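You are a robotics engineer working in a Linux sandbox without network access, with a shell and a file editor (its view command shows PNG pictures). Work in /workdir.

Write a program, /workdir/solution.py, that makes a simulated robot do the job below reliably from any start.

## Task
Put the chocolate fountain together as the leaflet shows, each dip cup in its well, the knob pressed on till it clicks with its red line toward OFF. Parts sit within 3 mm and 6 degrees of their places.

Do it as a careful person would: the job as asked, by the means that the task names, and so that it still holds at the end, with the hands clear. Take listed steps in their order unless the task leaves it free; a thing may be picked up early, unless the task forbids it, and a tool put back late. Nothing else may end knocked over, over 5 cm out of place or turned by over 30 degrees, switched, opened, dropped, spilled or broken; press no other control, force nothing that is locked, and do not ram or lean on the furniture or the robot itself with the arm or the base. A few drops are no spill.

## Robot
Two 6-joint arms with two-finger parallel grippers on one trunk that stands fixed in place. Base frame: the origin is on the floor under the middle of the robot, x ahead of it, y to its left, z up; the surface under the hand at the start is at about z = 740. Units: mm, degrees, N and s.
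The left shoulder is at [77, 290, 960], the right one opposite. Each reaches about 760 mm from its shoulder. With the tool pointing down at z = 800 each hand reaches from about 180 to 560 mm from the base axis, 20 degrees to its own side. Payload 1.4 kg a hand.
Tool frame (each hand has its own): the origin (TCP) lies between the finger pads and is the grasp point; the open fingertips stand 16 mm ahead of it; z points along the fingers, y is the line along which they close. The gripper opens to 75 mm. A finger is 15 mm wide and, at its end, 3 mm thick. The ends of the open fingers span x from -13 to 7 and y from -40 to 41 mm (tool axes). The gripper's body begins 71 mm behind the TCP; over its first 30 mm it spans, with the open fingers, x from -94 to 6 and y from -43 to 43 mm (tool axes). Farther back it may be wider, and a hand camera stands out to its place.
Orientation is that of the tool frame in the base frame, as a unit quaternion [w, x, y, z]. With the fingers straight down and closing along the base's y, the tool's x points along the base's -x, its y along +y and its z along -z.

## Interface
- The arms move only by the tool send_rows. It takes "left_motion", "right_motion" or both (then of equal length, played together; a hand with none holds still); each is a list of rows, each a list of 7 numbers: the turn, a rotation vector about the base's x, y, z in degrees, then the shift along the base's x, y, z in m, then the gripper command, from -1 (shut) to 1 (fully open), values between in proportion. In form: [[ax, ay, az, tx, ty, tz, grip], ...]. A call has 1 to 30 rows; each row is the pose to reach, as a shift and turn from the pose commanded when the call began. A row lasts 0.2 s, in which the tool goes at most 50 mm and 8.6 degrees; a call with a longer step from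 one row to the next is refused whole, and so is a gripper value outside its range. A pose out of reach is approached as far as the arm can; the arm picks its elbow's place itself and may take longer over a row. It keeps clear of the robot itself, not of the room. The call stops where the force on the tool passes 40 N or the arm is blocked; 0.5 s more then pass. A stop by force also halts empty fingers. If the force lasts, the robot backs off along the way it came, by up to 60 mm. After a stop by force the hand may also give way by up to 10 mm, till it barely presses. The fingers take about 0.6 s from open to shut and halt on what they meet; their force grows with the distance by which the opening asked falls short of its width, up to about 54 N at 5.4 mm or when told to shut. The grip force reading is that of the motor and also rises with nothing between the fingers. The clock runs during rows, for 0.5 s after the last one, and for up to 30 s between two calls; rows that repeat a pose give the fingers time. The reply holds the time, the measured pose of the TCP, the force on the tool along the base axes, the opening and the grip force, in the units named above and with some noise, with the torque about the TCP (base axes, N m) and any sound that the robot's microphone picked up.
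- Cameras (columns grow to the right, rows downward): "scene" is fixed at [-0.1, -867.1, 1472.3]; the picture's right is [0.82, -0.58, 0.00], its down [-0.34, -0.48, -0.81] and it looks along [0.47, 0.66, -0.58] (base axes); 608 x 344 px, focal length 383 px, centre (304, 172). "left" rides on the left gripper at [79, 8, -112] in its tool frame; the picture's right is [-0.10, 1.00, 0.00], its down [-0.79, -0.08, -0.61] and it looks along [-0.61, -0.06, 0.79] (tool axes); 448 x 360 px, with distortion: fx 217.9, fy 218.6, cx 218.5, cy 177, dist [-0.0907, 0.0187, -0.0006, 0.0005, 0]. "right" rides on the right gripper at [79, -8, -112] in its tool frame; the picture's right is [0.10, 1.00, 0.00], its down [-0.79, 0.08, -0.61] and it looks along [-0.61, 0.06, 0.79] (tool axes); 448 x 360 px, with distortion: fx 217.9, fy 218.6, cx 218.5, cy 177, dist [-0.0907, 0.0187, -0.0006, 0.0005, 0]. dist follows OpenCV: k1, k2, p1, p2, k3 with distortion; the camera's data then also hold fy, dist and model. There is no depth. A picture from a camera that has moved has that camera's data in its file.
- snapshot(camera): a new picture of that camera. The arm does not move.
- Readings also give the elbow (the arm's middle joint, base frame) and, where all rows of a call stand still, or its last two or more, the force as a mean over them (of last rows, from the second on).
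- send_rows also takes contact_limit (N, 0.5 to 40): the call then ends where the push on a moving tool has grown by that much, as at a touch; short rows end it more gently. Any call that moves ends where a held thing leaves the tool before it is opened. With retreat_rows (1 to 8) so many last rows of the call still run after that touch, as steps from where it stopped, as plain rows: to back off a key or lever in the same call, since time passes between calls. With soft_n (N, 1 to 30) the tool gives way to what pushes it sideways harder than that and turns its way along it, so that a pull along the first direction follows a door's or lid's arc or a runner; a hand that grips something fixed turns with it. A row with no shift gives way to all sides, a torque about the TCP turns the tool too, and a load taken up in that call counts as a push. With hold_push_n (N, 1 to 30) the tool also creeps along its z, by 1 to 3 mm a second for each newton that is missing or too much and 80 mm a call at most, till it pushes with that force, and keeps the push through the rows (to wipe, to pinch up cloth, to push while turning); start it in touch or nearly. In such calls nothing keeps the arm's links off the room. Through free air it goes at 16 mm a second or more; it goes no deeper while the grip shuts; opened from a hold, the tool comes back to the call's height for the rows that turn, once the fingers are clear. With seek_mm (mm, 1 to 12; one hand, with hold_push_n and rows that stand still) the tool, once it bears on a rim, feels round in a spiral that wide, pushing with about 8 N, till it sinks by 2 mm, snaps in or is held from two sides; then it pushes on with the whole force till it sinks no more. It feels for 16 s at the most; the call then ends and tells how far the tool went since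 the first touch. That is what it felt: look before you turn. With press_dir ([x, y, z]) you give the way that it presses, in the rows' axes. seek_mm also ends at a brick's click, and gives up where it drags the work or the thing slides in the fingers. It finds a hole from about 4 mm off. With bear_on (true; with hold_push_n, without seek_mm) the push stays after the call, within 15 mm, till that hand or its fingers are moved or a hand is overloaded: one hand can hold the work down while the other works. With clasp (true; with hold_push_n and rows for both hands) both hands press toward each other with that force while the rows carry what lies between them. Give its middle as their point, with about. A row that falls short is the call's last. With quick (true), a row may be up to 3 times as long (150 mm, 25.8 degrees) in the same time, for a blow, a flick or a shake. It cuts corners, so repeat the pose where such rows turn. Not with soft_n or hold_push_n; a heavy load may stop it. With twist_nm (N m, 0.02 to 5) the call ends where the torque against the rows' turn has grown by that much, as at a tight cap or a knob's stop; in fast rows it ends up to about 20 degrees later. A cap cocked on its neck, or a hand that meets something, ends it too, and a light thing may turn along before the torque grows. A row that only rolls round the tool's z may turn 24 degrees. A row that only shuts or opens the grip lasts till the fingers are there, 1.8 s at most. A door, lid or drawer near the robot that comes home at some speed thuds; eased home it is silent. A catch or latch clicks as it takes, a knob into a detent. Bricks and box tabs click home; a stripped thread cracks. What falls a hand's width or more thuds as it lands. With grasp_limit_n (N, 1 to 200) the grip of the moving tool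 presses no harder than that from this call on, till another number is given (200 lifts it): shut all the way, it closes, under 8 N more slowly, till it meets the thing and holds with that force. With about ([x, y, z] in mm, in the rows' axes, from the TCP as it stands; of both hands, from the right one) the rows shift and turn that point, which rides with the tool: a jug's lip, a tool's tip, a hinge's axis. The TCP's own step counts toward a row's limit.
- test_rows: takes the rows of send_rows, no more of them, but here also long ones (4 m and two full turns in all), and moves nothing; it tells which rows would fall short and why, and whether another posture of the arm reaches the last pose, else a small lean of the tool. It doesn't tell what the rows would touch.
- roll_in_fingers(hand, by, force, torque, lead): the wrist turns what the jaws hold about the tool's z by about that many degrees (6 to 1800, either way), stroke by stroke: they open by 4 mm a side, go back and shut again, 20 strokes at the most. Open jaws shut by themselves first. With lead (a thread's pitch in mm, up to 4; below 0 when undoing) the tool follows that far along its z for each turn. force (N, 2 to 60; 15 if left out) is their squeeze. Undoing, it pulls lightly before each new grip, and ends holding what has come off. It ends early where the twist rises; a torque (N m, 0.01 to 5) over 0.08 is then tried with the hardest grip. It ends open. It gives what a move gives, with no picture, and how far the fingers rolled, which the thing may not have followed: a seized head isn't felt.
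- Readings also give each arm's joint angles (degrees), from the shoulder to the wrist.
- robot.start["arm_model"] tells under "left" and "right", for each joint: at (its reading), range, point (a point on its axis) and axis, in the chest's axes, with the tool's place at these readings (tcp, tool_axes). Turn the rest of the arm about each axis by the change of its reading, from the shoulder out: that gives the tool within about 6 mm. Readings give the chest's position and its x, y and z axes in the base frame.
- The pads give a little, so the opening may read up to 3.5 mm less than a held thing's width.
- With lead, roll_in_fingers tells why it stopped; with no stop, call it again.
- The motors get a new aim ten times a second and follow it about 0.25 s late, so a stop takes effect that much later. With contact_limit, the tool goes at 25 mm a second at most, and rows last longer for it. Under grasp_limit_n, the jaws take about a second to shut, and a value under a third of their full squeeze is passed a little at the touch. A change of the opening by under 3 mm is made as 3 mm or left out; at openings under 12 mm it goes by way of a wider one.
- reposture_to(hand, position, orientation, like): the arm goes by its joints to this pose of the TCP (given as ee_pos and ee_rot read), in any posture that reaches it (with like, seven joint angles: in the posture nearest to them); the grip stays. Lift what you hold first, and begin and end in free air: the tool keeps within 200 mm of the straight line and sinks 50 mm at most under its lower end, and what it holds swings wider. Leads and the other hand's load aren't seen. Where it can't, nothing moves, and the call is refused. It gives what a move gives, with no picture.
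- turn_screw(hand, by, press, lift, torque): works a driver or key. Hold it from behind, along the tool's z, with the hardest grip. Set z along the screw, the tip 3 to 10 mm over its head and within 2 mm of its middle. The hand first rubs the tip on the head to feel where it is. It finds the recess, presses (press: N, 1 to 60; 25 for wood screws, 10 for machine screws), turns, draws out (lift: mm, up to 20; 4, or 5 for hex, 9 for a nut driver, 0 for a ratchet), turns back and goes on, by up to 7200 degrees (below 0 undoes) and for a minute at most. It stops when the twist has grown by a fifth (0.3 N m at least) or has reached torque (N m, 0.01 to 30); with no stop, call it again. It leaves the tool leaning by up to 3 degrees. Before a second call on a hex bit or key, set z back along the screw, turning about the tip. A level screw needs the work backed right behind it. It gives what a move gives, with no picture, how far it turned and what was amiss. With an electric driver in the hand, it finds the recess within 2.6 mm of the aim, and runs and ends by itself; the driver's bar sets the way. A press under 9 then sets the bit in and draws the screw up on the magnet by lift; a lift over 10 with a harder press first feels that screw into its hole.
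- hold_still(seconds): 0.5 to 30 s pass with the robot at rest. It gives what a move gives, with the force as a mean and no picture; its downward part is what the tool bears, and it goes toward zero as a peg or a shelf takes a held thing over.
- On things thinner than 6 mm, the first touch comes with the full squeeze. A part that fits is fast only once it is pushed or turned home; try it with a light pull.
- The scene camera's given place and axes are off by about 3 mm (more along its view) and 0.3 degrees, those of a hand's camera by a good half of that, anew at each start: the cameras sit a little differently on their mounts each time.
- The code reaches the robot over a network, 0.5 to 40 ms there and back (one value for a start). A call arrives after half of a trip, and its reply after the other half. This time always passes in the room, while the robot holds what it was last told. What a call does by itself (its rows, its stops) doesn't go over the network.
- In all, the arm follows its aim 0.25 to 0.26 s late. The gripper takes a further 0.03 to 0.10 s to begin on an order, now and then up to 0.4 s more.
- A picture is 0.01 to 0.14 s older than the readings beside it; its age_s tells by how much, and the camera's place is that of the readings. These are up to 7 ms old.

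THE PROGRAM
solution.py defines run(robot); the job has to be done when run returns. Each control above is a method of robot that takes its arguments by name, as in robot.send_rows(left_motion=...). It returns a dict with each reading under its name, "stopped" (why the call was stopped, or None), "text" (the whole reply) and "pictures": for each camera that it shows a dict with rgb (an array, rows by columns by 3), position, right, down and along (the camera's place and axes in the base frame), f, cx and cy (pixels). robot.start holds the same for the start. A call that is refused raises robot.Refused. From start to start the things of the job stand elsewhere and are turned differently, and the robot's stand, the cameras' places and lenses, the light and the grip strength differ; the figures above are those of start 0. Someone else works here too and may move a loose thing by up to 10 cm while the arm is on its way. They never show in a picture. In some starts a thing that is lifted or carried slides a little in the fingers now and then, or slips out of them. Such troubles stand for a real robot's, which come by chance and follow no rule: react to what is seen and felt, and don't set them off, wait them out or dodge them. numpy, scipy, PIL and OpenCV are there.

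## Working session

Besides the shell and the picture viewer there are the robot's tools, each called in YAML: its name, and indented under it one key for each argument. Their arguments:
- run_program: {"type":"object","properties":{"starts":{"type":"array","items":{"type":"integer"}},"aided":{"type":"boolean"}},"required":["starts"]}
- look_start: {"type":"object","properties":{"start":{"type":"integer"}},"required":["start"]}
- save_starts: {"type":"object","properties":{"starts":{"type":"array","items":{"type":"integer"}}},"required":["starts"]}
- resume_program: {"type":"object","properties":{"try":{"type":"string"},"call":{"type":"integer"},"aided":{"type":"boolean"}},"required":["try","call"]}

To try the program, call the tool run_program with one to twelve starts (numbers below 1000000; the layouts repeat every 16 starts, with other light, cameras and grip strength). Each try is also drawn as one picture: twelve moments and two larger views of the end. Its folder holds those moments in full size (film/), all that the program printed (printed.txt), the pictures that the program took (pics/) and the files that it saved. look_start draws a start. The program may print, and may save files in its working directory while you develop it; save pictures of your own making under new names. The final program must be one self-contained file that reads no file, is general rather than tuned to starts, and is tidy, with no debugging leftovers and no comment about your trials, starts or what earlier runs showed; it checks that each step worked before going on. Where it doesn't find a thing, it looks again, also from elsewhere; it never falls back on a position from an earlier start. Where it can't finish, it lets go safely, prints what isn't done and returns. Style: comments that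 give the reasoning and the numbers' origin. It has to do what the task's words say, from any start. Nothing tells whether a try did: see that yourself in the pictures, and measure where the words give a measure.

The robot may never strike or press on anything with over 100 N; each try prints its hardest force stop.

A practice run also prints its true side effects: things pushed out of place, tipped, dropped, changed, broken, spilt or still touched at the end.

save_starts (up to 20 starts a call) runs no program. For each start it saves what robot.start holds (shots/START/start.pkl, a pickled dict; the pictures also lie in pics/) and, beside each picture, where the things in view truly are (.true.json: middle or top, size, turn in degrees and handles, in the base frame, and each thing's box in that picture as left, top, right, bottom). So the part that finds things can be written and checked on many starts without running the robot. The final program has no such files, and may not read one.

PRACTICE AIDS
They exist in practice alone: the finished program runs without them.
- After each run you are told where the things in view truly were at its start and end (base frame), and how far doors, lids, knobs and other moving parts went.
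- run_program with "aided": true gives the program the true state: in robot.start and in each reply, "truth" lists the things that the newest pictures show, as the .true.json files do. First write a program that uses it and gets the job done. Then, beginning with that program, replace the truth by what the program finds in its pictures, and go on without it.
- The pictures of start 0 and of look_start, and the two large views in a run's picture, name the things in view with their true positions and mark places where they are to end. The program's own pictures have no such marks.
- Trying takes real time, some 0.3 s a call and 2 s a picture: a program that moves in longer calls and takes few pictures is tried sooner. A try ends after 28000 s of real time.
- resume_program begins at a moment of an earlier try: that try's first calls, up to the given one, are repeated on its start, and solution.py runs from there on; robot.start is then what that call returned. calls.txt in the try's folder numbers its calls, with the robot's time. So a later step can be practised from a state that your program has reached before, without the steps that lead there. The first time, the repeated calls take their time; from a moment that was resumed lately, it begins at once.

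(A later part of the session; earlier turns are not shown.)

```bash
cd /workdir; cat src/s7*.py src/s8*.py
```

```text
# -------------------------------------------------------------------- arms

class Unable(Exception):
    """A step can't be done as things are; the message says why."""


def read_pose(reply, side):
    w, x, y, z = reply[f"{side}_ee_rot"]
    return Pose(reply[f"{side}_ee_pos"], Rotation.from_quat([x, y, z, w]).as_matrix())


def camera_pose(data):
    axes = np.array([data["right"], data["down"], data["along"]], float).T
    return Pose(data["position"], Rotation.from_matrix(axes).as_matrix())


class Arms:
    """Moves the hands to true poses, and takes their pictures."""

    # Degrees by which friction leaves each joint behind its command, and over which
    # travel that builds up after a reversal; both fitted to the readings of short moves.
    LAG, SLACK = np.array([0.14, 0.33, 0.22, 0.3, 0.25, 0.14]), 0.2
    STIFFNESS = np.array([80.0, 80.0, 80.0, 10.0, 10.0, 10.0])  # N m per radian, from the force readings

    def __init__(self, robot, names):
        self.robot, self.reply = robot, robot.start
        chest = np.array(robot.start["chest position"], float)
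        self.chains = {side: Chain(chest + [60.0, y, 0.0]) for side, y in zip(SIDES, (300.0, -300.0))}
        self.aim = {side: read_pose(self.reply, side) for side in SIDES}
        mounts = {side: self.aim[side].inverse() @ camera_pose(robot.start["pictures"][side]) for side in SIDES}
        self.world = World(self.chains, mounts, names)
        self.opening = dict.fromkeys(SIDES, 75.0)
        self.lag = {side: np.zeros(6) for side in SIDES}
        self.table_hue = {}
        self.note(robot.start)

    def note(self, reply):
        self.reply = reply
        for side in SIDES:
            self.world.moved(side, self.chains[side].solve(read_pose(reply, side)))

    def gap(self, side):
        return self.reply[f"{side}_finger_gap"]

    def commands(self, side, legs, stride):
        """Poses to command, one a row, that take the joints along the legs; and where they should end."""
        chain, q, lag = self.chains[side], self.world.q[side], self.lag[side]
        poses = [self.aim[side]]
        for leg in legs:
            path = np.array([q, *leg])
            steps = [chain.pose(a).twist_to(chain.pose(b)) for a, b in zip(path, path[1:])]
            rows = np.r_[0, np.cumsum([max(np.linalg.norm(step[:3]) / stride, np.linalg.norm(step[3:]) / 6.0) + 1e-6
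                                       for step in steps])]
            # A first short step takes up the slack; the leg eases out so that its corner isn't cut.
            marks = np.linspace(0, rows[-1], int(np.ceil(rows[-1])) + 1)
            marks = np.r_[0.15 * marks[1], marks[1:-1], rows[-1] - 0.25 * marks[1], rows[-1]]
            for mark in marks:
                target = np.array([np.interp(mark, rows, angles) for angles in path.T])
                lag += (self.LAG * np.sign(target - q) - lag) * (1 - np.exp(-np.abs(target - q) / self.SLACK))
                q, pose = target, chain.pose(target + lag)
                step = poses[-1].twist_to(pose)
                count = int(max(np.linalg.norm(step[:3]) / 48, np.linalg.norm(step[3:]) / 8.3)) + 1
                poses += [poses[-1].twisted(step * (i + 1) / count) for i in range(count)]
        return poses[1:], q

    def send(self, poses, **options):
        """Play rows for one hand or both. Returns whether they ran to their end."""
        count = max(map(len, poses.values()))
        poses = {side: rows + rows[-1:] * (count - len(rows)) for side, rows in poses.items()}
        for first in range(0, count, 30):
            motions = {f"{side}_motion": [[*twist[3:].tolist(), *(twist[:3] / 1000).tolist(), self.opening[side] / 37.5 - 1]
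                                          for twist in map(self.aim[side].twist_to, rows[first:first + 30])]
                       for side, rows in poses.items()}
            self.note(self.robot.send_rows(**motions, **options))
            if self.reply["stopped"] or any("out of reach" in key for key in self.reply):
                print("STOP", self.reply["stopped"], [k for k in self.reply if "reach" in k])  #dbg
                self.aim.update({side: read_pose(self.reply, side) for side in poses})
                return False
            self.aim.update({side: rows[first:first + 30][-1] for side, rows in poses.items()})
        return True

    def follow(self, legs, stride=35.0, free=True):
        """Take each hand in `legs` along its legs, at `stride` mm a row."""
        plans = {side: self.commands(side, path, stride) for side, path in legs.items() if path}
        if plans and not self.send({side: poses for side, (poses, _) in plans.items()}):
            raise Unable("the arm was stopped on its way")
        for side, (_, q) in plans.items() if free else ():
            # What is left is sag under a load, or an aim that a stop has shifted: aim off by part of it next time.
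            miss = self.chains[side].pose(q).twist_to(read_pose(self.reply, side))
            self.aim[side] = self.aim[side].twisted(0.25 * miss)

    def line(self, side, goal, stride=15.0, free=True):
        """Straight to the goal."""
        start = self.world.hand(side)
        twist = start.twist_to(goal)
        shares = np.linspace(0, 1, int(np.linalg.norm(twist) / 10) + 2)[1:]
        leg = [self.world.joints_for(side, start.twisted(twist * share)) for share in shares]
        if self.chains[side].margin(leg[-1]) < -6:
            raise Unable("a place is out of reach")
        self.follow({side: [leg]}, stride, free)

    def settle(self, side, goal, point, tolerance, stride=15.0):
        """Go to the goal, and correct till the readings put `point` (tool frame) that near its place."""
        for count in range(3):
            self.line(side, goal, stride)
            twist = self.world.hand(side).twist_to(goal)
            miss = self.world.hand(side).to_world(point) - goal.to_world(point)
            if np.linalg.norm(miss * [1, 1, 0.5]) < tolerance and np.linalg.norm(twist[3:]) < 1.0:
                break
        print("  settle", count + 1, miss, twist[3:])  #dbg

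    def press(self, side, q, point, force):
        """From joint angles q, command so much beyond that `point` (tool frame) presses straight down."""
        chain = self.chains[side]
        levers = np.array([chain.pose(q + np.degrees(1e-4) * joint).to_world(point)[2] for joint in np.eye(6)])
        levers = (levers - chain.pose(q).to_world(point)[2]) / 1e-4 / 1000
        twist = self.aim[side].twist_to(chain.pose(q - np.degrees(force * levers / self.STIFFNESS)))
        count = int(max(np.linalg.norm(twist[:3]) / 10, np.linalg.norm(twist[3:]) / 2)) + 1
        return self.send({side: [self.aim[side].twisted(twist * min(1, (i + 1) / count)) for i in range(count + 1)]})

    def fingers(self, side, opening, **options):
        self.opening[side] = float(opening)
        self.send({side: [self.aim[side]]}, **options)

    def picture(self, side):
        data = self.robot.snapshot(camera=side)["pictures"][side]
        mount = self.world.mounts[side]
        self.world.moved(side, self.chains[side].solve(camera_pose(data) @ mount.inverse()))
        picture = Picture(data, side, self.world.q[side], self.gap(side), mount)
        if side in self.table_hue:
            picture.label(self.table_hue[side])
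        return picture


# --------------------------------------------------------------------- job

TOWER = ("basin", "long sleeve", "large tier", "short sleeve", "medium tier", "short sleeve", "small tier")
STEPS = ("knob", *WELLS, *TOWER, "auger", "crown")  # the leaflet's order
# Looking poses of the left hand (the right one mirrors them): distance and heading from the
# arm's foot, height and tilt. Together they cover all of the table that is in reach.
SURVEY = ((270, -50, 1020, 5), (270, -5, 1020, 5), (270, 40, 1020, 5),
          (440, 30, 1050, 25), (440, -5, 1050, 25), (440, -40, 1050, 25))
REST = (280, 35, 1040, 15)
NARROW = 6.0  # nearly shut fingers hide the least of the picture

# Which hand carries a part, its tilt and headings (degrees), and where to if not to the seat.
Move = collections.namedtuple("Move", "side tilt take_heading leave_heading stop_over")


def opposite(side):
    return SIDES[side == "left"]


class Job:
    def __init__(self, robot):
        self.arms = Arms(robot, ("base", "holder", "leaflet") + STEPS)
        self.world = self.arms.world
        self.parts = self.world.things[3:]
        self.base = self.world["base"]
        self.table = None

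    # ---- looking

    def polar_pose(self, side, radius, heading, height, tilt):
        heading = heading if side == "left" else -heading
        place = self.arms.chains[side].foot * [1, 1, 0] + about_z(heading) @ [radius, 0, height]
        return Pose(place, tool_axes(heading, tilt))

    def held(self, side):
        return next((thing for thing in self.world.known() if thing.carrier == side), None)

    def way(self, side, goal):
        load = self.held(side)
        balls = hand_balls(round(max(self.arms.gap(side), self.arms.opening[side])))
        if load:
            balls = np.vstack([balls, load_balls(load.kind, self.world.hand(side).inverse() @ self.world.pose(load))])
        legs = Planner(self.world, [load], opposite(side)).route(side, goal, balls)
        if legs is None:
            raise Unable("no way is clear")
        return legs

    def travel(self, side, goal):
        self.arms.follow({side: self.way(side, goal)})

    def rest(self, side):
        pose = self.polar_pose(side, *REST)
        if np.linalg.norm(self.world.hand(side).p - pose.p) > 25:
            self.travel(side, pose)

    def look_around(self):
        """Pictures of the whole table, from those looking poses that are clear."""
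        pictures = []
        self.arms.opening = dict.fromkeys(SIDES, NARROW)
        planner = Planner(self.world)
        # The hands sweep the same way, so that they never both reach for the middle.
        for index, (radius, heading, height, tilt) in enumerate(SURVEY):
            mirrored = SURVEY[index // 3 * 3 + 2 - index % 3][1]
            poses = {side: self.polar_pose(side, radius, way, height, tilt) for side, way in zip(SIDES, (heading, mirrored))}
            poses = {side: pose if planner.gaps(side, self.world.joints_for(side, pose), hand_balls(NARROW)).min() > 20
                     else self.polar_pose(side, *REST) for side, pose in poses.items()}
            self.arms.follow({side: self.way(side, pose) for side, pose in poses.items()}, stride=45.0)
            pictures += [self.arms.picture(side) for side in SIDES]
        self.arms.follow({side: self.way(side, self.polar_pose(side, *REST)) for side in SIDES}, stride=45.0)
        return pictures

    def survey(self):
        pictures = self.look_around()
        for side in SIDES:
            own = [picture for picture in pictures if picture.side == side]
            self.arms.table_hue[side] = table_hue(self.world, own)
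            for picture in own:
                picture.label(self.arms.table_hue[side])
        find_all(self.world, pictures)
        self.world.put(self.world["auger"], Pose([0, 0, 8]), [1.5, 1.5, 0, 1, 1, 0], self.world["holder"])
        self.table = colour_map(self.world, pictures, "table", 0)
        self.arms.note(self.arms.reply)

    def find_missing(self, part):
        missing = [thing for thing in self.parts if thing.anchor is None]
        if missing:
            print("  MISSING", [thing.name for thing in missing])  #dbg
            for side in SIDES:
                self.rest(side)
            pictures = self.look_around()
            find_round_parts(self.world, pictures, missing)
            for picture in pictures:
                self.world.match([picture], self.world.known())
            self.arms.note(self.arms.reply)
        if part.anchor is None:
            raise Unable("it is nowhere to be seen")

    def look(self, sides, part, pictures=None):
        """Refine everything from a picture of each of these hands. Returns how well the part fits."""
        world = self.world
        pictures = pictures or [self.arms.picture(side) for side in sides]
        if part.carrier in SIDES:
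            self.follow_load(pictures, part)
        shares = world.match(pictures, world.known())
        debug(self, pictures, shares, part)  #dbg
        for picture in pictures:
            if part.name == "knob":
                self.read_mark(picture, part)
            for other, share in shares.items():
                if (other in self.parts and other.anchor and other.carrier is None and share < 0.4
                        and vacant(world, picture, other)):
                    print("  VACANT", other.name, share)  #dbg
                    find_round_parts(world, [picture], [other])
        return shares.get(part, 0.0)

    def follow_load(self, pictures, part):
        """A held part may have slid or swung since the last look; where it fits badly, try the likely ways."""
        world = self.world
        local, ways = world.local(part), world.grip_doubt(part)
        if part.name != "auger" and world.refit(pictures, part, [local], 1.5 * ways) < 0.65:
            tries = [local.nudged(swing * ways[3] - [0, 0, slide, 0, 0, 0])
                     for slide in (0, -4, 4, 8) for swing in (0, -5, 5)]
            share = world.refit(pictures, part, tries, 2.5 * ways)
            print("  REFIT", round(share, 2), local.twist_to(world.local(part)))  #dbg
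        world.loosen(part.slot, 0.5 * ways)

    def look_at_loose(self, side, part):
        """Look at a part on the table, which may have been pushed a little since it was seen."""
        picture, expected = self.arms.picture(side), self.world.pose(part).p
        if part.name != "auger":
            places = AREA.reshape(-1, 3)
            found = sightings(self.world, picture, part.kind, places[np.linalg.norm(places - expected, axis=1) < 35])
            print("  sightings", [(place - expected, round(score, 2)) for place, score in found])  #dbg
            if found and np.linalg.norm(found[0][0] - expected) > 5:
                self.world.put(part, Pose(found[0][0], self.world.pose(part).R), 3 * ON_TABLE)
            self.world.loosen(part.slot, ON_TABLE)
        self.look([side], part, [picture])

    def read_mark(self, picture, knob):
        """Refine the direction of the knob's red line, in the knob's frame, if the picture shows its top."""
        reading = red_line(picture, self.world.camera(picture), self.world.pose(knob))
        if reading:
            angle, doubt = reading
            print("  mark %.1f +- %.1f" % reading, "to base %.1f" % wrap(bearing(self.world.pose(knob).R @ about_z(angle)[:, 0]) - bearing(self.world.pose(self.base).R[:, 1])))  #dbg
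            if knob.mark is not None and abs(wrap(angle - knob.mark[0])) < 3 * np.hypot(doubt, knob.mark[1]):
                share = knob.mark[1]**2 / (knob.mark[1]**2 + doubt**2)
                angle, doubt = knob.mark[0] + share * wrap(angle - knob.mark[0]), doubt * np.sqrt(share)
< truncated 4 characters >        knob.mark = angle, doubt

    # ---- seats

    def seat(self, part):
        """The part's place in the base's frame."""
        if part.name == "knob":
            return np.array([SHAFT_X, 0.0, 26.5])
        if part.name in WELLS:
            return np.array([*WELLS[part.name], 12.0])
        if part.name == "auger":
            return np.array([HOUSING_X, 0.0, 64.0])
        below = [other for other in self.parts[:self.parts.index(part)] if other.name in TOWER]
        return np.array([HOUSING_X, 0.0, HOUSING_TOP - SPIGOT + sum(other.kind.height - SPIGOT for other in below)])

    def depth(self, part):
        """How far the part goes down from its first touch to its seat."""
        return {"knob": 11.0, "auger": 212.0, "crown": 22.0}.get(part.name, 14.0 if part.name in WELLS else SPIGOT)

    def needed_turn(self, part):
        """Degrees by which the part has to be turned; None if it is the same all round."""
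        if part.name != "knob" or part.mark is None:
            return None
        line = self.world.pose(part).R @ about_z(part.mark[0])[:, 0]
        return bearing(self.world.pose(self.base).R[:, 1]) - bearing(line)  # OFF lies along the base's y

    # ---- choosing

    def plan(self, part):
        """How to bring the part to its seat, or first to a place on the table from where that goes better."""
        kind, auger = part.kind, part.name == "auger"
        planner = Planner(self.world, [part, self.world["holder"]] if auger else [part])
        here = Site(kind, self.world.pose(part).p, taking_gap(kind), 70 if auger else 25)
        seat = Site(kind, self.world.pose(self.base).to_world(self.seat(part)), leaving_gap(kind), self.depth(part) + 15)
        take, leave = planner.grasp_costs(here), planner.grasp_costs(seat)
        needed = self.needed_turn(part)
        steps = np.arange(len(HEADINGS))
        allowed = np.zeros(len(steps)) if needed is None else HOPELESS * (steps != round(needed / 10) % len(steps))

        def offer(site, costs, totals, further):
            step = (pair_costs(take, costs) + totals).argmin()
            side, angles = best_pair(take, costs, step)
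            if needed is not None and site is seat:
                angles[2] = angles[1] + needed
            cost, *angles = planner.polish((here, site), side, angles, rigid=needed is not None)
            return cost + totals[step] + further, Move(side, *angles, None if site is seat else site.place)

        offers = [offer(seat, leave, allowed, 0.0)]
        print("  direct", round(offers[0][0], 1), "take", take.min((1, 2)), "leave", leave.min((1, 2)))  #dbg
        detour = 20.0
        if offers[0][0] > min(BARRED, take.min() + leave.min() + detour) and not auger:
            for place in self.free_places(part, here.place, seat.place):
                site = here._replace(place=place)
                over = planner.grasp_costs(site)
                second = pair_costs(over, leave)
                offers.append(offer(site, over, [(second + np.roll(allowed, -step)).min() for step in steps], detour))
        cost, move = min(offers, key=lambda offer: offer[0])
        print("  plan", round(cost, 1), move.side, np.array(move[1:4]), move.stop_over)  #dbg
        if cost > BARRED:
            raise Unable("no grasp is in reach and clear of other things")
        return move

    def free_places(self, part, here, seat):
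        """A few places of bare table, well apart, that make for a short way."""
        bare = cv2.distanceTransform((self.table > 0.5).astype(np.uint8), cv2.DIST_L2, 5) * CELL
        places = AREA[::5, ::5][bare[::5, ::5] > part.kind.radius + 12]
        room = np.min([solid.distance(pose.to_local(places + 5 * UP)) for solid, pose in self.world.solids([part])], axis=0)
        reaches = np.array([np.linalg.norm((places - chain.foot)[:, :2], axis=1) for chain in self.arms.chains.values()])
        costs = (np.linalg.norm(places - here, axis=1) + np.linalg.norm(places - seat, axis=1)) / 10
        costs += np.maximum(0, 60 - room + part.kind.radius) + np.maximum(0, reaches.min(0) - 420) / 3
        costs += np.maximum(0, reaches.max(0) - 520) / 8
        costs[room < part.kind.radius + 15] = np.inf
        chosen = []
        while len(chosen) < 8 and costs.min(initial=np.inf) < np.inf:
            chosen.append(places[costs.argmin()])
            costs[np.linalg.norm(places - chosen[-1], axis=1) < 55] = np.inf
        return chosen

    # ---- handling

    def gripping(self, part, side):
        """Whether the jaws stand at the part's width. The pads give by up to 3.5 mm."""
        return -5.5 < self.arms.gap(side) - part.kind.width < 3.0

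    def take(self, part, move):
        arms, world, side = self.arms, self.world, move.side

        def grasp():
            middle = world.pose(part).to_world(part.kind.grip_height * UP)
            return grasp_pose(part.kind, middle - part.kind.grip_height * UP, move.take_heading, move.tilt)

        planned, unmarked = grasp(), part.name == "knob" and part.mark is None
        arms.opening[side] = taking_gap(part.kind)
        self.travel(side, hover_pose(planned))
        self.look_at_loose(side, part)
        if part.anchor is None or np.linalg.norm(grasp().p - planned.p) > 12 or unmarked:
            raise Unable("it is not where or as it was planned for")
        arms.settle(side, grasp(), GRIP_POINT, 2.0)
        self.look([side], part)
        if part.anchor is None:
            arms.line(side, hover_pose(world.hand(side)))
            raise Unable("it has gone from between the fingers")
        if np.linalg.norm(world.hand(side).p - grasp().p) > 2.0:
            arms.settle(side, grasp(), GRIP_POINT, 1.5)
        arms.fingers(side, 0.0, grasp_limit_n=10 if part.name in WELLS else 200)  # a cup cracks at 25 N
        print("  gap", arms.gap(side), arms.reply[side + "_gripper_force"])  #dbg
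        if not self.gripping(part, side):
            arms.fingers(side, taking_gap(part.kind))
            arms.line(side, hover_pose(world.hand(side)))
            part.anchor = None
            raise Unable("the fingers did not close on it")
        local = world.hand(side).inverse() @ world.pose(part)
        print("  local", local.to_world(part.kind.grip_height * UP) - GRIP_POINT, local.R[:, 2])  #dbg
        local.p[1] -= local.to_world(part.kind.grip_height * UP)[1]  # the jaws centre it
        world.put(part, local, np.zeros(6), side)
        world.loosen(part.slot, 2 * world.grip_doubt(part))
        arms.line(side, world.hand(side).shifted((70 if part.name == "auger" else 25) * UP))
        self.look([side], part)

    def hand_for(self, part, side, place, heading):
        """The hand's pose that has the held part upright at the place."""
        hand = self.world.hand(side)
        local = hand.inverse() @ self.world.pose(part)
        up = hand.R @ local.R[:, 2]
        axes = turn(unit(np.cross(up, UP)) * np.degrees(np.arccos(np.clip(up[2], -1, 1)))) @ hand.R
        axes = about_z(heading + 90 - bearing(axes[:, 1])) @ axes
        return Pose(place - axes @ local.p, axes)

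    def watch(self, part, move, unlike):
        """Bring the free hand to where it sees the held part's foot, along another line than `unlike`.

        One camera tells a part's distance only by its size. Returns the new line of sight, or None.
        """
        side, world, target = opposite(move.side), self.world, self.world.pose(part).p
        self.arms.opening[side] = NARROW
        way_down = [world.joints_for(move.side, self.over_seat(part, move, height))
                    for height in np.linspace(0, self.depth(part) + 15, 4)]
        planner = Planner(world, (), move.side, way_down)
        offers = []
        for cost, pose in planner.viewpoints(side, target, hand_balls(NARROW)):
            eye = (pose @ world.mounts[side]).p
            sight = unit(target - eye)
            if not world.hidden(target[None] - 30 * sight, eye, world.solids([part]))[0]:
                offers.append((cost + 20 * (unit(sight[:2]) @ unit(unlike[:2]))**2 + 20 * abs(sight[2] + 0.6), pose, sight))
        for cost, pose, sight in sorted(offers, key=lambda offer: offer[0])[:10]:
            try:
                print("  watch", round(cost), pose.p, sight, unlike)  #dbg
                self.travel(side, pose)
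                return sight
            except Unable:
                continue
        return None

    def off_seat(self, part):
        """How far the part's foot is from its seat."""
        return self.world.pose(part).p - self.world.pose(self.base).to_world(self.seat(part))

    def over_seat(self, part, move, height, aside=(0.0, 0.0)):
        """The hand's pose that has the held part so high over its seat."""
        needed, world = self.needed_turn(part), self.world
        heading = move.leave_heading if needed is None else bearing(world.hand(move.side).R[:, 1]) - 90 + needed
        return self.hand_for(part, move.side, world.pose(self.base).to_world(self.seat(part)) + [*aside, height], heading)

    def lower(self, part, move, eyes, aside):
        """Lower the held part into its seat. Returns whether it went in.

        The arm is so soft that a part which lands on a rim bears on it with a few newtons only.
        """
        arms, side, depth = self.arms, move.side, self.depth(part)
        for _ in range(3):
            arms.line(side, self.over_seat(part, move, depth + 6, aside))
            self.look(eyes, part)
            if np.linalg.norm(self.off_seat(part)[:2] - aside) < 1.5 and self.off_seat(part)[2] > depth + 1.5:
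                break
        for height in (depth - 12, depth - 35, depth - 70, depth - 120, 40, -8) if part.name == "auger" else (-2,):
            arms.line(side, self.over_seat(part, move, height, aside), 5.0, free=False)
            self.look(eyes, part)
            print("  down", height, self.off_seat(part), arms.reply[side + "_force"])  #dbg
            if self.off_seat(part)[2] > max(height, 0) + (4.5 if height < 0 else 8):
                return False
        return True

    def press_knob(self, knob, move):
        arms, world, side = self.arms, self.world, move.side
        q, point = world.q[side], world.hand(side).to_local(world.pose(knob).p)
        for force in (8, 14, 20, 26, 32):
            arms.press(side, q, point, force)
            print("  press", force, self.off_seat(knob), arms.reply[side + "_force"])  #dbg
            if "heard" in arms.reply:
                break
        arms.press(side, world.q[side], point, 0.0)
        self.look([side], knob)

    def let_go(self, part, side):
        """Open, draw back, and return a picture of the part."""
        self.arms.fingers(side, leaving_gap(part.kind))
        self.arms.line(side, hover_pose(self.world.hand(side)))
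        return self.arms.picture(side)

    def check_seat(self, part, pictures):
        """Let the part's estimate go free, and see whether it stays in the seat. If not, it counts as loose again."""
        world, seated = self.world, part.anchor
        world.match(pictures, [thing for thing in world.known() if thing is not part])
        share = world.refit(pictures, part, [seated], [2, 2, 2, 3, 3, 0])
        if share < 0.6:
            share = world.refit(pictures, part, [seated.shifted(lift * UP) for lift in (0, 4, 8, 12)], [3, 3, 2, 8, 8, 0])
        print("  check", round(share, 2), self.off_seat(part), round(world.local(part).lean(), 1))  #dbg
        if share < 0.3:
            part.anchor = part.carrier = None
        elif np.linalg.norm(self.off_seat(part)) > 4 or world.local(part).lean() > 6:
            world.put(part, world.pose(part), [1.5, 1.5, 1.5, 3, 3, 0])
        else:
            world.put(part, seated, [0.6, 0.6, 0.4, 0.4, 0.4, 0], self.base)
        if part.carrier is None:
            raise Unable("it did not stay in its seat")

    def put_on(self, part, move):
        world, side = self.world, move.side
        self.travel(side, self.over_seat(part, move, self.depth(part) + 15))
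        eyes, sight = [side], world.hand(side).R[:, 2] - world.hand(side).R[:, 0]
        self.look(eyes, part)
        # The other hand helps to look where the play is smallest, and wherever a try has failed.
        views = {"knob": 1, "auger": 2}.get(part.name, 0)
        for count in range(10):
            for _ in range(views if count == 0 else count == 1 and views == 0):
                sight = self.watch(part, move, sight)
                if sight is None:
                    break
                eyes = SIDES
                world.loosen(part.slot, 2 * world.grip_doubt(part))
                self.look(eyes, part)
            # After two plain tries, the aim goes round in a spiral, in case the estimate is off.
            if self.lower(part, move, eyes, 0.7 * np.sqrt(max(count - 1, 0)) * about_z(137.5 * count)[:2, 0]):
                break
        else:
            raise Unable("it would not go into its seat")
        if part.name == "knob":
            self.press_knob(part, move)
        world.put(part, Pose(self.seat(part), about_z(bearing((world.pose(self.base).inverse() @ world.pose(part)).R[:, 0]))),
                  np.zeros(6), self.base)
        picture = self.let_go(part, side)
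        if part.name != "auger":
            self.check_seat(part, [picture])
        self.look([side], part, [picture])

    def set_down(self, part, move):
        arms, world, side = self.arms, self.world, move.side
        self.travel(side, self.hand_for(part, side, move.stop_over + 15 * UP, move.leave_heading))
        self.look([side], part)
        arms.line(side, self.hand_for(part, side, move.stop_over - 2 * UP, move.leave_heading), 5.0, free=False)
        pose = world.pose(part)
        world.put(part, Pose([*pose.p[:2], TABLE_Z], about_z(bearing(pose.R[:, 0]))), 1.5 * ON_TABLE)
        self.look([side], part, [self.let_go(part, side)])

    def fit(self, part):
        reason = "it did not get to its seat"
        for _ in range(8):
            print(part.name, self.arms.reply["clock"])  #dbg
            try:
                if part.carrier not in SIDES:
                    self.find_missing(part)
                    move = self.plan(part)
                    self.rest(opposite(move.side))
                    self.take(part, move)
                (self.put_on if move.stop_over is None else self.set_down)(part, move)
            except Unable as trouble:
                reason = trouble
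                print("  UNABLE", trouble)  #dbg
                if part.carrier in SIDES and not self.gripping(part, part.carrier):
                    dropped(self, part)  #dbg
                    part.anchor = part.carrier = None
            if part.carrier is self.base:
                return
        raise Unable(reason)


def run(robot):
    job = Job(robot)
    job.survey()
    for part in job.parts:
        checkpoint(job, part)  #dbg
        job.fit(part)
    for side in SIDES:
        job.rest(side)
```

```bash
cd /workdir; cat src/s1*.py src/s2*.py src/s3*.py
```

```text
import collections
import functools
import itertools

import cv2
import numpy as np
from numpy.lib.stride_tricks import sliding_window_view
from scipy.optimize import minimize
from scipy.spatial.distance import cdist
from scipy.spatial.transform import Rotation

TABLE_Z = 740.0
UP = np.array([0.0, 0.0, 1.0])
SIDES = ("left", "right")


# ---------------------------------------------------------------- geometry

def turn(vector):
    """Rotation matrix of a rotation vector in degrees."""
    return cv2.Rodrigues(np.radians(np.asarray(vector, float)))[0]


def turn_vector(matrix):
    return Rotation.from_matrix(matrix).as_rotvec(degrees=True)


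def about_z(angle):
    return turn([0.0, 0.0, angle])


def wrap(angle):
    return (angle + 180.0) % 360.0 - 180.0


def bearing(vector):
    return float(np.degrees(np.arctan2(vector[1], vector[0])))


def unit(vectors):
    return vectors / (np.linalg.norm(vectors, axis=-1, keepdims=True) + 1e-12)


class Pose:
    """A frame: origin p in mm, axes as the columns of R."""

    def __init__(self, p, R=None):
        self.p = np.array(p, float)
        self.R = np.eye(3) if R is None else np.array(R, float)

    def __matmul__(self, other):
        return Pose(self.p + self.R @ other.p, self.R @ other.R)

    def inverse(self):
        return Pose(-self.R.T @ self.p, self.R.T)

    def to_world(self, points):
        return np.asarray(points, float) @ self.R.T + self.p

    def to_local(self, points):
        return (np.asarray(points, float) - self.p) @ self.R

    def shifted(self, shift):
        return Pose(self.p + shift, self.R)

    def twisted(self, twist):
        """Shifted by twist[:3] and turned by twist[3:] about its own origin."""
        return Pose(self.p + twist[:3], turn(twist[3:]) @ self.R)

    def twist_to(self, other):
        return np.r_[other.p - self.p, turn_vector(other.R @ self.R.T)]

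    def nudged(self, twist):
        """Like twisted, for a twist given in this frame's own axes."""
        return self @ Pose(twist[:3], turn(twist[3:]))

    def leverage(self):
        """Maps a small nudge of this frame to a twist about the base's origin."""
        arm = np.radians(np.cross(self.p, self.R.T).T)
        return np.block([[self.R, arm], [np.zeros((3, 3)), self.R]])

    def lean(self):
        return float(np.degrees(np.arccos(np.clip(self.R[2, 2], -1.0, 1.0))))


def tool_axes(heading, tilt):
    """Jaws level, fingers tilted from straight down toward the heading."""
    return about_z(heading) @ turn([0.0, -tilt, 0.0]) @ np.diag([-1.0, 1.0, -1.0])


# -------------------------------------------------------------- kinematics

class Chain:
    """One arm's kinematics. Lengths and joint ranges are those of arm_model.

    The angles are: heading of the arm's plane, shoulder, elbow and wrist
    pitch (as the robot reads them), side swing and roll of the wrist.
    """

    SHOULDER, UPPER, FORE, WRIST, HAND, TCP_OFFSET = 20.0, 264.0, 252.3, 73.9, 166.4, 44.0
    STRAIGHT = 13.76  # elbow reading at which upper arm and forearm are in line
    LOW = np.array([-140.0, -88.0, 22.0, -88.0, -88.0, -118.0])  # a straighter elbow steers poorly
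    HIGH = np.array([140.0, 118.0, 175.0, 88.0, 88.0, 118.0])

    def __init__(self, foot):
        self.foot = np.array(foot, float)

    def frames(self, q, errors=None):
        """The foot's frame, the frame after each joint, and the TCP's pose.

        errors holds a nudge for each of the first seven.
        """
        steps = ((self.foot, [0, 0, 0]),
                 ([0, 0, 0], [0, 0, q[0]]),
                 ([self.SHOULDER, 0, 0], [0, q[1] - 90.0, 0]),
                 ([self.UPPER, 0, 0], [0, q[2] - self.STRAIGHT, 0]),
                 ([self.FORE, 0, 0], [0, q[3] + self.STRAIGHT, 0]),
                 ([self.WRIST, 0, 0], [0, 0, q[4]]),
                 ([0, 0, 0], [q[5], 0, 0]))
        frame, frames = Pose([0, 0, 0]), []
        for link, (shift, rotation) in enumerate(steps):
            frame = frame @ Pose(shift, turn(rotation))
            if errors is not None:
                frame = frame.nudged(errors[link])
            frames.append(frame)
        tool = Pose([self.HAND, 0, -self.TCP_OFFSET], [[0, 0, 1], [0, 1, 0], [-1, 0, 0]])
        return frames + [frame @ tool]

    def pose(self, q):
        return self.frames(q)[-1]

    def solve(self, pose):
        """Elbow-up joint angles for a TCP pose. The farther it is out of reach, the more the elbow is overbent."""
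        wrist = pose.to_world([-self.TCP_OFFSET, 0.0, -self.HAND]) - self.foot
        heading = bearing(wrist)
        axes = about_z(-heading) @ pose.R
        pitch = np.degrees(np.arctan2(-axes[2, 2], axes[0, 2]))
        swing = np.degrees(np.arcsin(np.clip(axes[1, 2], -1.0, 1.0)))
        jaws = about_z(-swing) @ turn([0.0, -pitch, 0.0]) @ axes[:, 1]
        roll = np.degrees(np.arctan2(jaws[2], jaws[1]))
        out = np.hypot(*wrist[:2]) - self.SHOULDER - self.WRIST * np.cos(np.radians(pitch))
        rise = wrist[2] + self.WRIST * np.sin(np.radians(pitch))
        cosine = (out**2 + rise**2 - self.UPPER**2 - self.FORE**2) / (2 * self.UPPER * self.FORE)
        bend = np.arccos(max(cosine, -1.0)) if cosine < 1.0 else -np.arccosh(cosine)
        lift = np.arctan2(rise, out) + np.arctan2(self.FORE * np.sin(bend),
                                                  self.UPPER + self.FORE * np.cos(bend))
        shoulder, elbow = 90.0 - np.degrees(lift), np.degrees(bend) + self.STRAIGHT
        return np.array([heading, shoulder, elbow, pitch + 90.0 - shoulder - elbow, swing, roll])

    def margin(self, q):
        """Degrees left to the nearest joint limit."""
        return float(np.minimum(q - self.LOW, self.HIGH - q).min())


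# ------------------------------------------------------------------ shapes

class Lathe:
    """A solid of revolution about z.

    Its section is a run of (radius, height, shows) corners that goes up the
    inside and down the outside; a corner that shows is seen as a ring.
    """

    def __init__(self, corners, place=(0, 0, 0)):
        corners = np.array(corners, float)
        self.pose = Pose(place)
        self.corners, self.rings = corners[:, :2], corners[corners[:, 2] > 0, :2]
        self.start, self.end = self.corners[:-1], self.corners[1:].copy()
        self.end[self.end[:, 1] == self.start[:, 1], 1] -= 0.01  # a flat face is a very flat cone
        self.slope = (self.end[:, 0] - self.start[:, 0]) / (self.end[:, 1] - self.start[:, 1])
        self.low = np.minimum(self.start[:, 1], self.end[:, 1])
        self.high = np.maximum(self.start[:, 1], self.end[:, 1])
        self.bound = np.hypot(*self.corners.T).max()

    def edges(self, eye):
        """Points on the rings and on the outline seen from eye, and the step from each to the next."""
        lines = []
        for radius, height in self.rings:
            angles = np.linspace(0, 2 * np.pi, int(np.clip(1.6 * radius, 16, 56)), endpoint=False)
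            out = np.c_[np.cos(angles), np.sin(angles), 0 * angles] * radius
            lines.append((out + height * UP, np.cross(UP, out) * angles[1]))
        for start, end, slope in zip(self.start, self.end, self.slope):
            grazing = (start[0] + slope * (eye[2] - start[1])) / np.hypot(*eye[:2])
            if start[1] - end[1] > 4 and abs(grazing) < 0.95:
                for angle in np.arctan2(eye[1], eye[0]) + np.arccos(grazing) * np.array([1, -1]):
                    axes = np.array([[np.cos(angle), np.sin(angle), 0], UP])
                    lines.append(line_points(start @ axes, end @ axes, 3.0))
        return lines

    def hides(self, points, rays):
        """Whether the ray from each point meets the solid (a quadratic for each cone)."""
        radius = self.start[:, 0] + self.slope * (points[:, 2:] - self.start[:, 1])
        growth = self.slope * rays[:, 2:]
        a = (rays[:, :2]**2).sum(1, keepdims=True) - growth**2 + 1e-12
        b = (points[:, :2] * rays[:, :2]).sum(1, keepdims=True) - radius * growth
        square = b**2 - a * ((points[:, :2]**2).sum(1, keepdims=True) - radius**2)
        way = (-b + np.sqrt(np.abs(square)) * np.array([1, -1])[:, None, None]) / a
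        height = points[:, 2:] + way * rays[:, 2:]
        return ((square > 0) & (way > 2.0) & (height >= self.low) & (height <= self.high)).any((0, 2))

    def distance(self, points):
        """Each point's distance from the surface; below 0 within its outside."""
        offsets = np.c_[np.hypot(points[:, 0], points[:, 1]), points[:, 2]][:, None] - self.start
        sides = self.end - self.start
        shares = (offsets[..., 0] * sides[:, 0] + offsets[..., 1] * sides[:, 1]) / (sides**2).sum(1)
        gaps = np.hypot(*(offsets - shares.clip(0, 1)[..., None] * sides).T).min(0, initial=np.inf)
        within = ((points[:, 2:] > self.low) & (points[:, 2:] < self.high)
                  & (offsets[..., 0] < self.slope * offsets[..., 1])).any(1)
        return np.where(within, -gaps, gaps)


class Block:
    """A box that stands on the origin of its frame."""

    def __init__(self, size, pose=None):
        self.size = np.array(size, float)
        self.pose = (pose or Pose([0, 0, 0])) @ Pose(UP * self.size / 2)
        self.bound = np.linalg.norm(self.size) / 2

    def edges(self, eye):
        corners = np.array(list(itertools.product((-0.5, 0.5), repeat=3))) * self.size
        return [line_points(a, b, 10.0) for a, b in itertools.combinations(corners, 2)
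                if (a != b).sum() == 1 and np.linalg.norm(a - b) > 20]

    def hides(self, points, rays):
        ways = (self.size / 2 * np.array([1, -1])[:, None, None] - points) / (rays + 1e-12)
        return ways.max(0).min(1) > np.maximum(ways.min(0).max(1), 0.0) + 1.0

    def distance(self, points):
        beyond = np.abs(points) - self.size / 2
        return np.linalg.norm(beyond.clip(0), axis=1) + beyond.max(1).clip(None, 0)


class Balls:
    """Balls (x, y, z and radius) that are only to be kept clear of."""

    def __init__(self, balls):
        self.pose = Pose(balls[:, :3].mean(0))
        self.centres, self.radii = balls[:, :3] - self.pose.p, balls[:, 3]
        self.bound = (np.linalg.norm(self.centres, axis=1) + self.radii).max()

    def distance(self, points):
        return (cdist(points, self.centres) - self.radii).min(1)


def line_points(start, end, spacing):
    count = max(2, int(np.linalg.norm(end - start) / spacing))
    step = (end - start) / count
    return start + (np.arange(count)[:, None] + 0.5) * step, np.tile(step, (count, 1))


class Kind:
    """What a thing looks like, and how it is held: by this width, at this height, with the hand so tilted."""

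    def __init__(self, colour, solids, width=None, grip_height=None, tilts=(0, 65)):
        self.colour, self.solids = colour, solids
        self.width, self.grip_height, self.tilts = width, grip_height, tilts
        points = np.vstack([solid.pose.to_world(line[0]) for solid in solids
                            for line in solid.edges(np.array([1e4, 0, 0]))])
        self.radius, self.height = np.hypot(*points[:, :2].T).max(), points[:, 2].max()


# The sizes (mm) were measured in close pictures from the hand cameras.
SPIGOT = 8.0                          # each part of the tower sinks this far over the one below
PLATE = (170.0, 320.0, 26.0)          # base frame of the fountain: x points away from the knob
HOUSING_X, HOUSING_TOP = 17.6, 74.0
SHAFT_X = -67.0
WELLS = {"teal cup": (40.0, 118.2), "pink cup": (-40.0, 118.2),    # the leaflet's FROM ABOVE
         "purple cup": (40.0, -118.2), "yellow cup": (-40.0, -118.2)}
LEAFLET_LEAN = 27.0
RED_LINE_Z = 17.8                     # over the knob's foot


def tube(height, *below):
    """The tower's tube, with its spigot on top and these corners under its shoulder."""
    shoulder = height - SPIGOT
    return Lathe([(12.2, 0, 0), (12.2, height, 1), (16.4, height - 0.2, 1), (16.4, shoulder, 1),
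                  (21, shoulder, 1), *below])


def tier(radius):
    return Kind("pale", [tube(32, (21, 10.7, 1), (radius, 1.6, 1), (radius, 0, 0))], 42, 21)


def cup(colour):
    section = [(0, 3, 0), (19.5, 3, 0), (22.8, 44.6, 0), (23.6, 45.6, 1), (24.9, 44.5, 0), (21.3, 0, 1)]
    return Kind(colour, [Lathe(section)], 48, 36)


KINDS = {
    "base": Kind("dark", [
        Block(PLATE),
        Lathe([(12, 50, 0), (12, HOUSING_TOP, 1), (16.6, HOUSING_TOP, 1), (16.6, 66, 1), (49.6, 66, 1),
               (56.5, 53.5, 1), (56.5, 36.6, 1), (56.5, 26, 0)], (HOUSING_X, 0, 0)),
        Lathe([(0, 36, 0), (3, 36, 0), (3, 26, 0)], (SHAFT_X, 0, 0)),
        *[Lathe([(22.4, PLATE[2], 1)], (x, y, 0)) for x, y in WELLS.values()]]),
    "leaflet": Kind("pale", [Block((1, 420, 297), Pose([0, 0, 0], turn([0, LEAFLET_LEAN, 0])))]),
    "holder": Kind("wood", [Block((80, 80, 8)), Block((44, 44, 52), Pose([0, 0, 8]))]),
    "knob": Kind("pale", [Lathe([(0, 17.5, 0), (10.8, 17.5, 1), (11.3, 0, 1)])], 22, 14),
    "basin": Kind("pale", [tube(58, (21, 2.6, 1)),
                           Lathe([(21, 2, 0), (54, 2, 0), (71.1, 33, 1), (75.5, 33, 1), (56, 0, 0)])],
                  42, 44),
    "long sleeve": Kind("dark", [tube(44, (21, 0, 1))], 42, 24),
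    "short sleeve": Kind("pale", [tube(30, (21, 0, 1))], 42, 16),
    "large tier": tier(56), "medium tier": tier(46), "small tier": tier(36),
    "crown": Kind("dark", [Lathe([(6.5, 13, 0), (6.5, 16, 1), (18, 16, 1), (25, 26, 1), (27, 26, 1),
                                  (26.5, 15, 1), (21, 15, 0), (21, 0, 1)])], 54, 21),
    "auger": Kind("pale", [Lathe([(0, 233, 0), (5, 233, 1), (5, 0, 1)])], 10, 224, (60, 90)),
    **{name: cup(name.split()[0]) for name in WELLS},
}


def finger_points(gap, side):
    """Points on one finger, a wedge, in the tool frame; its outline is from the other hand's camera."""
    points = []
    for z in (16, 8, 0, -10, -20, -30, -40, -51, -62):
        back, thickness = (np.interp(-z, (-16, 0, 40, 62), values) for values in ((-3, -13, -55, -94), (3, 6, 19, 27)))
        points += [(x, side * (gap / 2 + y), z) for x in np.linspace(7, back, int((39 - back) / 16))
                   for y in (0, thickness)]
    return np.array(points)


# ---------------------------------------------------------------- pictures

# Logarithms of red/green, blue/green and brightness, less those of the table top, which takes
# out the light and each camera's cast: mean and spread, as sampled on the things themselves.
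COLOURS = {"table": ((0.0, 0.0, -0.05), (0.05, 0.05, 0.35)),
           "pale": ((0.19, 0.13, 0.1), (0.06, 0.07, 0.5)),
           "dark": ((0.5, -0.01, -1.0), (0.12, 0.09, 0.4)),
           "wood": ((0.36, -0.18, 0.0), (0.06, 0.07, 0.3)),
           "teal": ((-0.8, 0.23, -0.7), (0.25, 0.07, 0.6)),
           "pink": ((0.76, 0.45, -0.2), (0.18, 0.09, 0.6)),
           "purple": ((0.47, 0.87, -0.7), (0.1, 0.16, 0.6)),
           "yellow": ((0.39, -1.05, -0.5), (0.1, 0.25, 0.6))}
LABELS = {colour: label for label, colour in enumerate(COLOURS)}
TABLE, UNSEEN = LABELS["table"], -1


class Picture:
    """A hand camera's picture, with the joint angles at which it was taken."""

    def __init__(self, data, side, q, gap, mount):
        self.side, self.q, self.rgb = side, q, data["rgb"]
        self.focal = np.array([data["f"], data.get("fy", data["f"])])
        self.centre = np.array([data["cx"], data["cy"]]) - 0.5  # pixel middles are whole numbers here
        self.lens = data.get("dist", np.zeros(5))
        self.tone = cv2.GaussianBlur(self.rgb.astype(np.float32), (0, 0), 0.7)
        self.free = self.clear_of_hand(gap, mount)
        logs = np.log(cv2.GaussianBlur(self.rgb.astype(np.float32), (0, 0), 0.8) + 10)
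        self.hue = logs @ np.array([[1, 0, 1 / 3], [-1, -1, 1 / 3], [0, 1, 1 / 3]], np.float32)
        self.labels = None

    def label(self, table_hue):
        """Give each pixel its likeliest colour."""
        costs = [(((self.hue - table_hue - mean) / spread)**2 + 2 * np.log(spread)).sum(-1)
                 for mean, spread in np.array(list(COLOURS.values()), np.float32)]
        self.labels = np.where(self.free, np.argmin(costs, axis=0), UNSEEN).astype(np.int8)

    def labels_at(self, camera, points):
        return lookup(self.labels, self.project(camera, points))

    def project(self, camera, points):
        x, y, z = np.moveaxis(camera.to_local(points), -1, 0)
        z = np.maximum(z, np.hypot(x, y) / 2.5 + 1e-6)  # what lies beside or behind lands outside the picture
        x, y = x / z, y / z
        k1, k2, p1, p2, k3 = self.lens
        square = x * x + y * y
        gain = 1 + square * (k1 + square * (k2 + square * k3)) + 2 * (p2 * x + p1 * y)
        return np.stack([(x * gain + square * p2) * self.focal[0] + self.centre[0],
                         (y * gain + square * p1) * self.focal[1] + self.centre[1]], -1)

    def clear_of_hand(self, gap, mount):
        """1 where the picture shows neither its own border nor the gripper."""
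        free = np.zeros(self.rgb.shape[:2], np.uint8)
        free[1:-1, 1:-1] = 1
        rail = np.array(list(itertools.product((7, -94), (-45, 45), (-60, -100))))
        for corners in (finger_points(gap, 1), finger_points(gap, -1), rail):
            hull = cv2.convexHull(np.round(self.project(mount, corners)).astype(np.int32))
            cv2.fillConvexPoly(free, hull, 0)
        return cv2.erode(free, np.ones((7, 7), np.uint8))

    def shows(self, pixels):
        return lookup(self.free, pixels) > 0

    def find_edges(self, pixels, normals, reach):
        """How far along each normal the nearest clear edge lies, and how clear it is (0 to 1)."""
        offsets = np.arange(-np.ceil(reach.max()) - 1, np.ceil(reach.max()) + 1.1, 0.25)
        across = (pixels[:, None] + normals[:, None] * offsets[:, None]).astype(np.float32)
        along = (normals[:, None, ::-1] * [-1, 1]).astype(np.float32)
        profile = sum(cv2.remap(self.tone, across + step * along, None, cv2.INTER_CUBIC,
                                borderMode=cv2.BORDER_REPLICATE) for step in (-1, 0, 1)) / 3
        profile /= profile.mean(1, keepdims=True) / 2 + 60  # the offset keeps the grain of dark areas from counting
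        slope = np.linalg.norm(profile[:, 4:] - profile[:, :-4], axis=-1)
        before, here, after, offsets = slope[:, :-2], slope[:, 1:-1], slope[:, 2:], offsets[3:-3]
        peaks = here * ((here >= before) & (here > after) & (np.abs(offsets) <= reach[:, None]))
        best = np.arange(len(pixels)), (peaks * np.exp(-1.4 * (offsets / reach[:, None])**2)).argmax(1)
        bend = np.minimum(before[best] - 2 * here[best] + after[best], -1e-9)
        between = np.clip(0.5 * (before[best] - after[best]) / bend, -1, 1)
        return offsets[best[1]] + 0.25 * between, np.clip((peaks[best] - 0.025) / 0.1, 0, 1)

    def find_outline(self, colour, pixels, normals, reach):
        """Like find_edges, but only for a thing's outline against the table, which can be told from far off."""
        outward = np.where(((pixels - pixels.mean(0)) * normals).sum(1) < 0, -1.0, 1.0)[:, None]
        normals, offsets = normals * outward, np.arange(-24.0, 25.0)
        outermost = (pixels @ normals.T).max(0) - (pixels * normals).sum(1) < 1.0
        labels = lookup(self.labels, pixels[:, None] + normals[:, None] * offsets[:, None])
        inside, outside = (sliding_window_view(labels == LABELS[name], 4, axis=1).mean(2) for name in (colour, "table"))
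        steps, offsets = inside[:, :-5] * outside[:, 5:], offsets[4:-4]
        best = np.arange(len(pixels)), (steps * np.exp(-0.2 * (offsets / reach[:, None])**2)
                                        * (np.abs(offsets) <= reach[:, None])).argmax(1)
        return offsets[best[1]] * outward[:, 0], (steps[best] > 0.5) * outermost


def lookup(image, pixels):
    """The image's values at these pixels; outside it, those of its border."""
    index = (pixels + 0.5).astype(np.int32)
    return image[index[..., 1].clip(0, image.shape[0] - 1), index[..., 0].clip(0, image.shape[1] - 1)]
```

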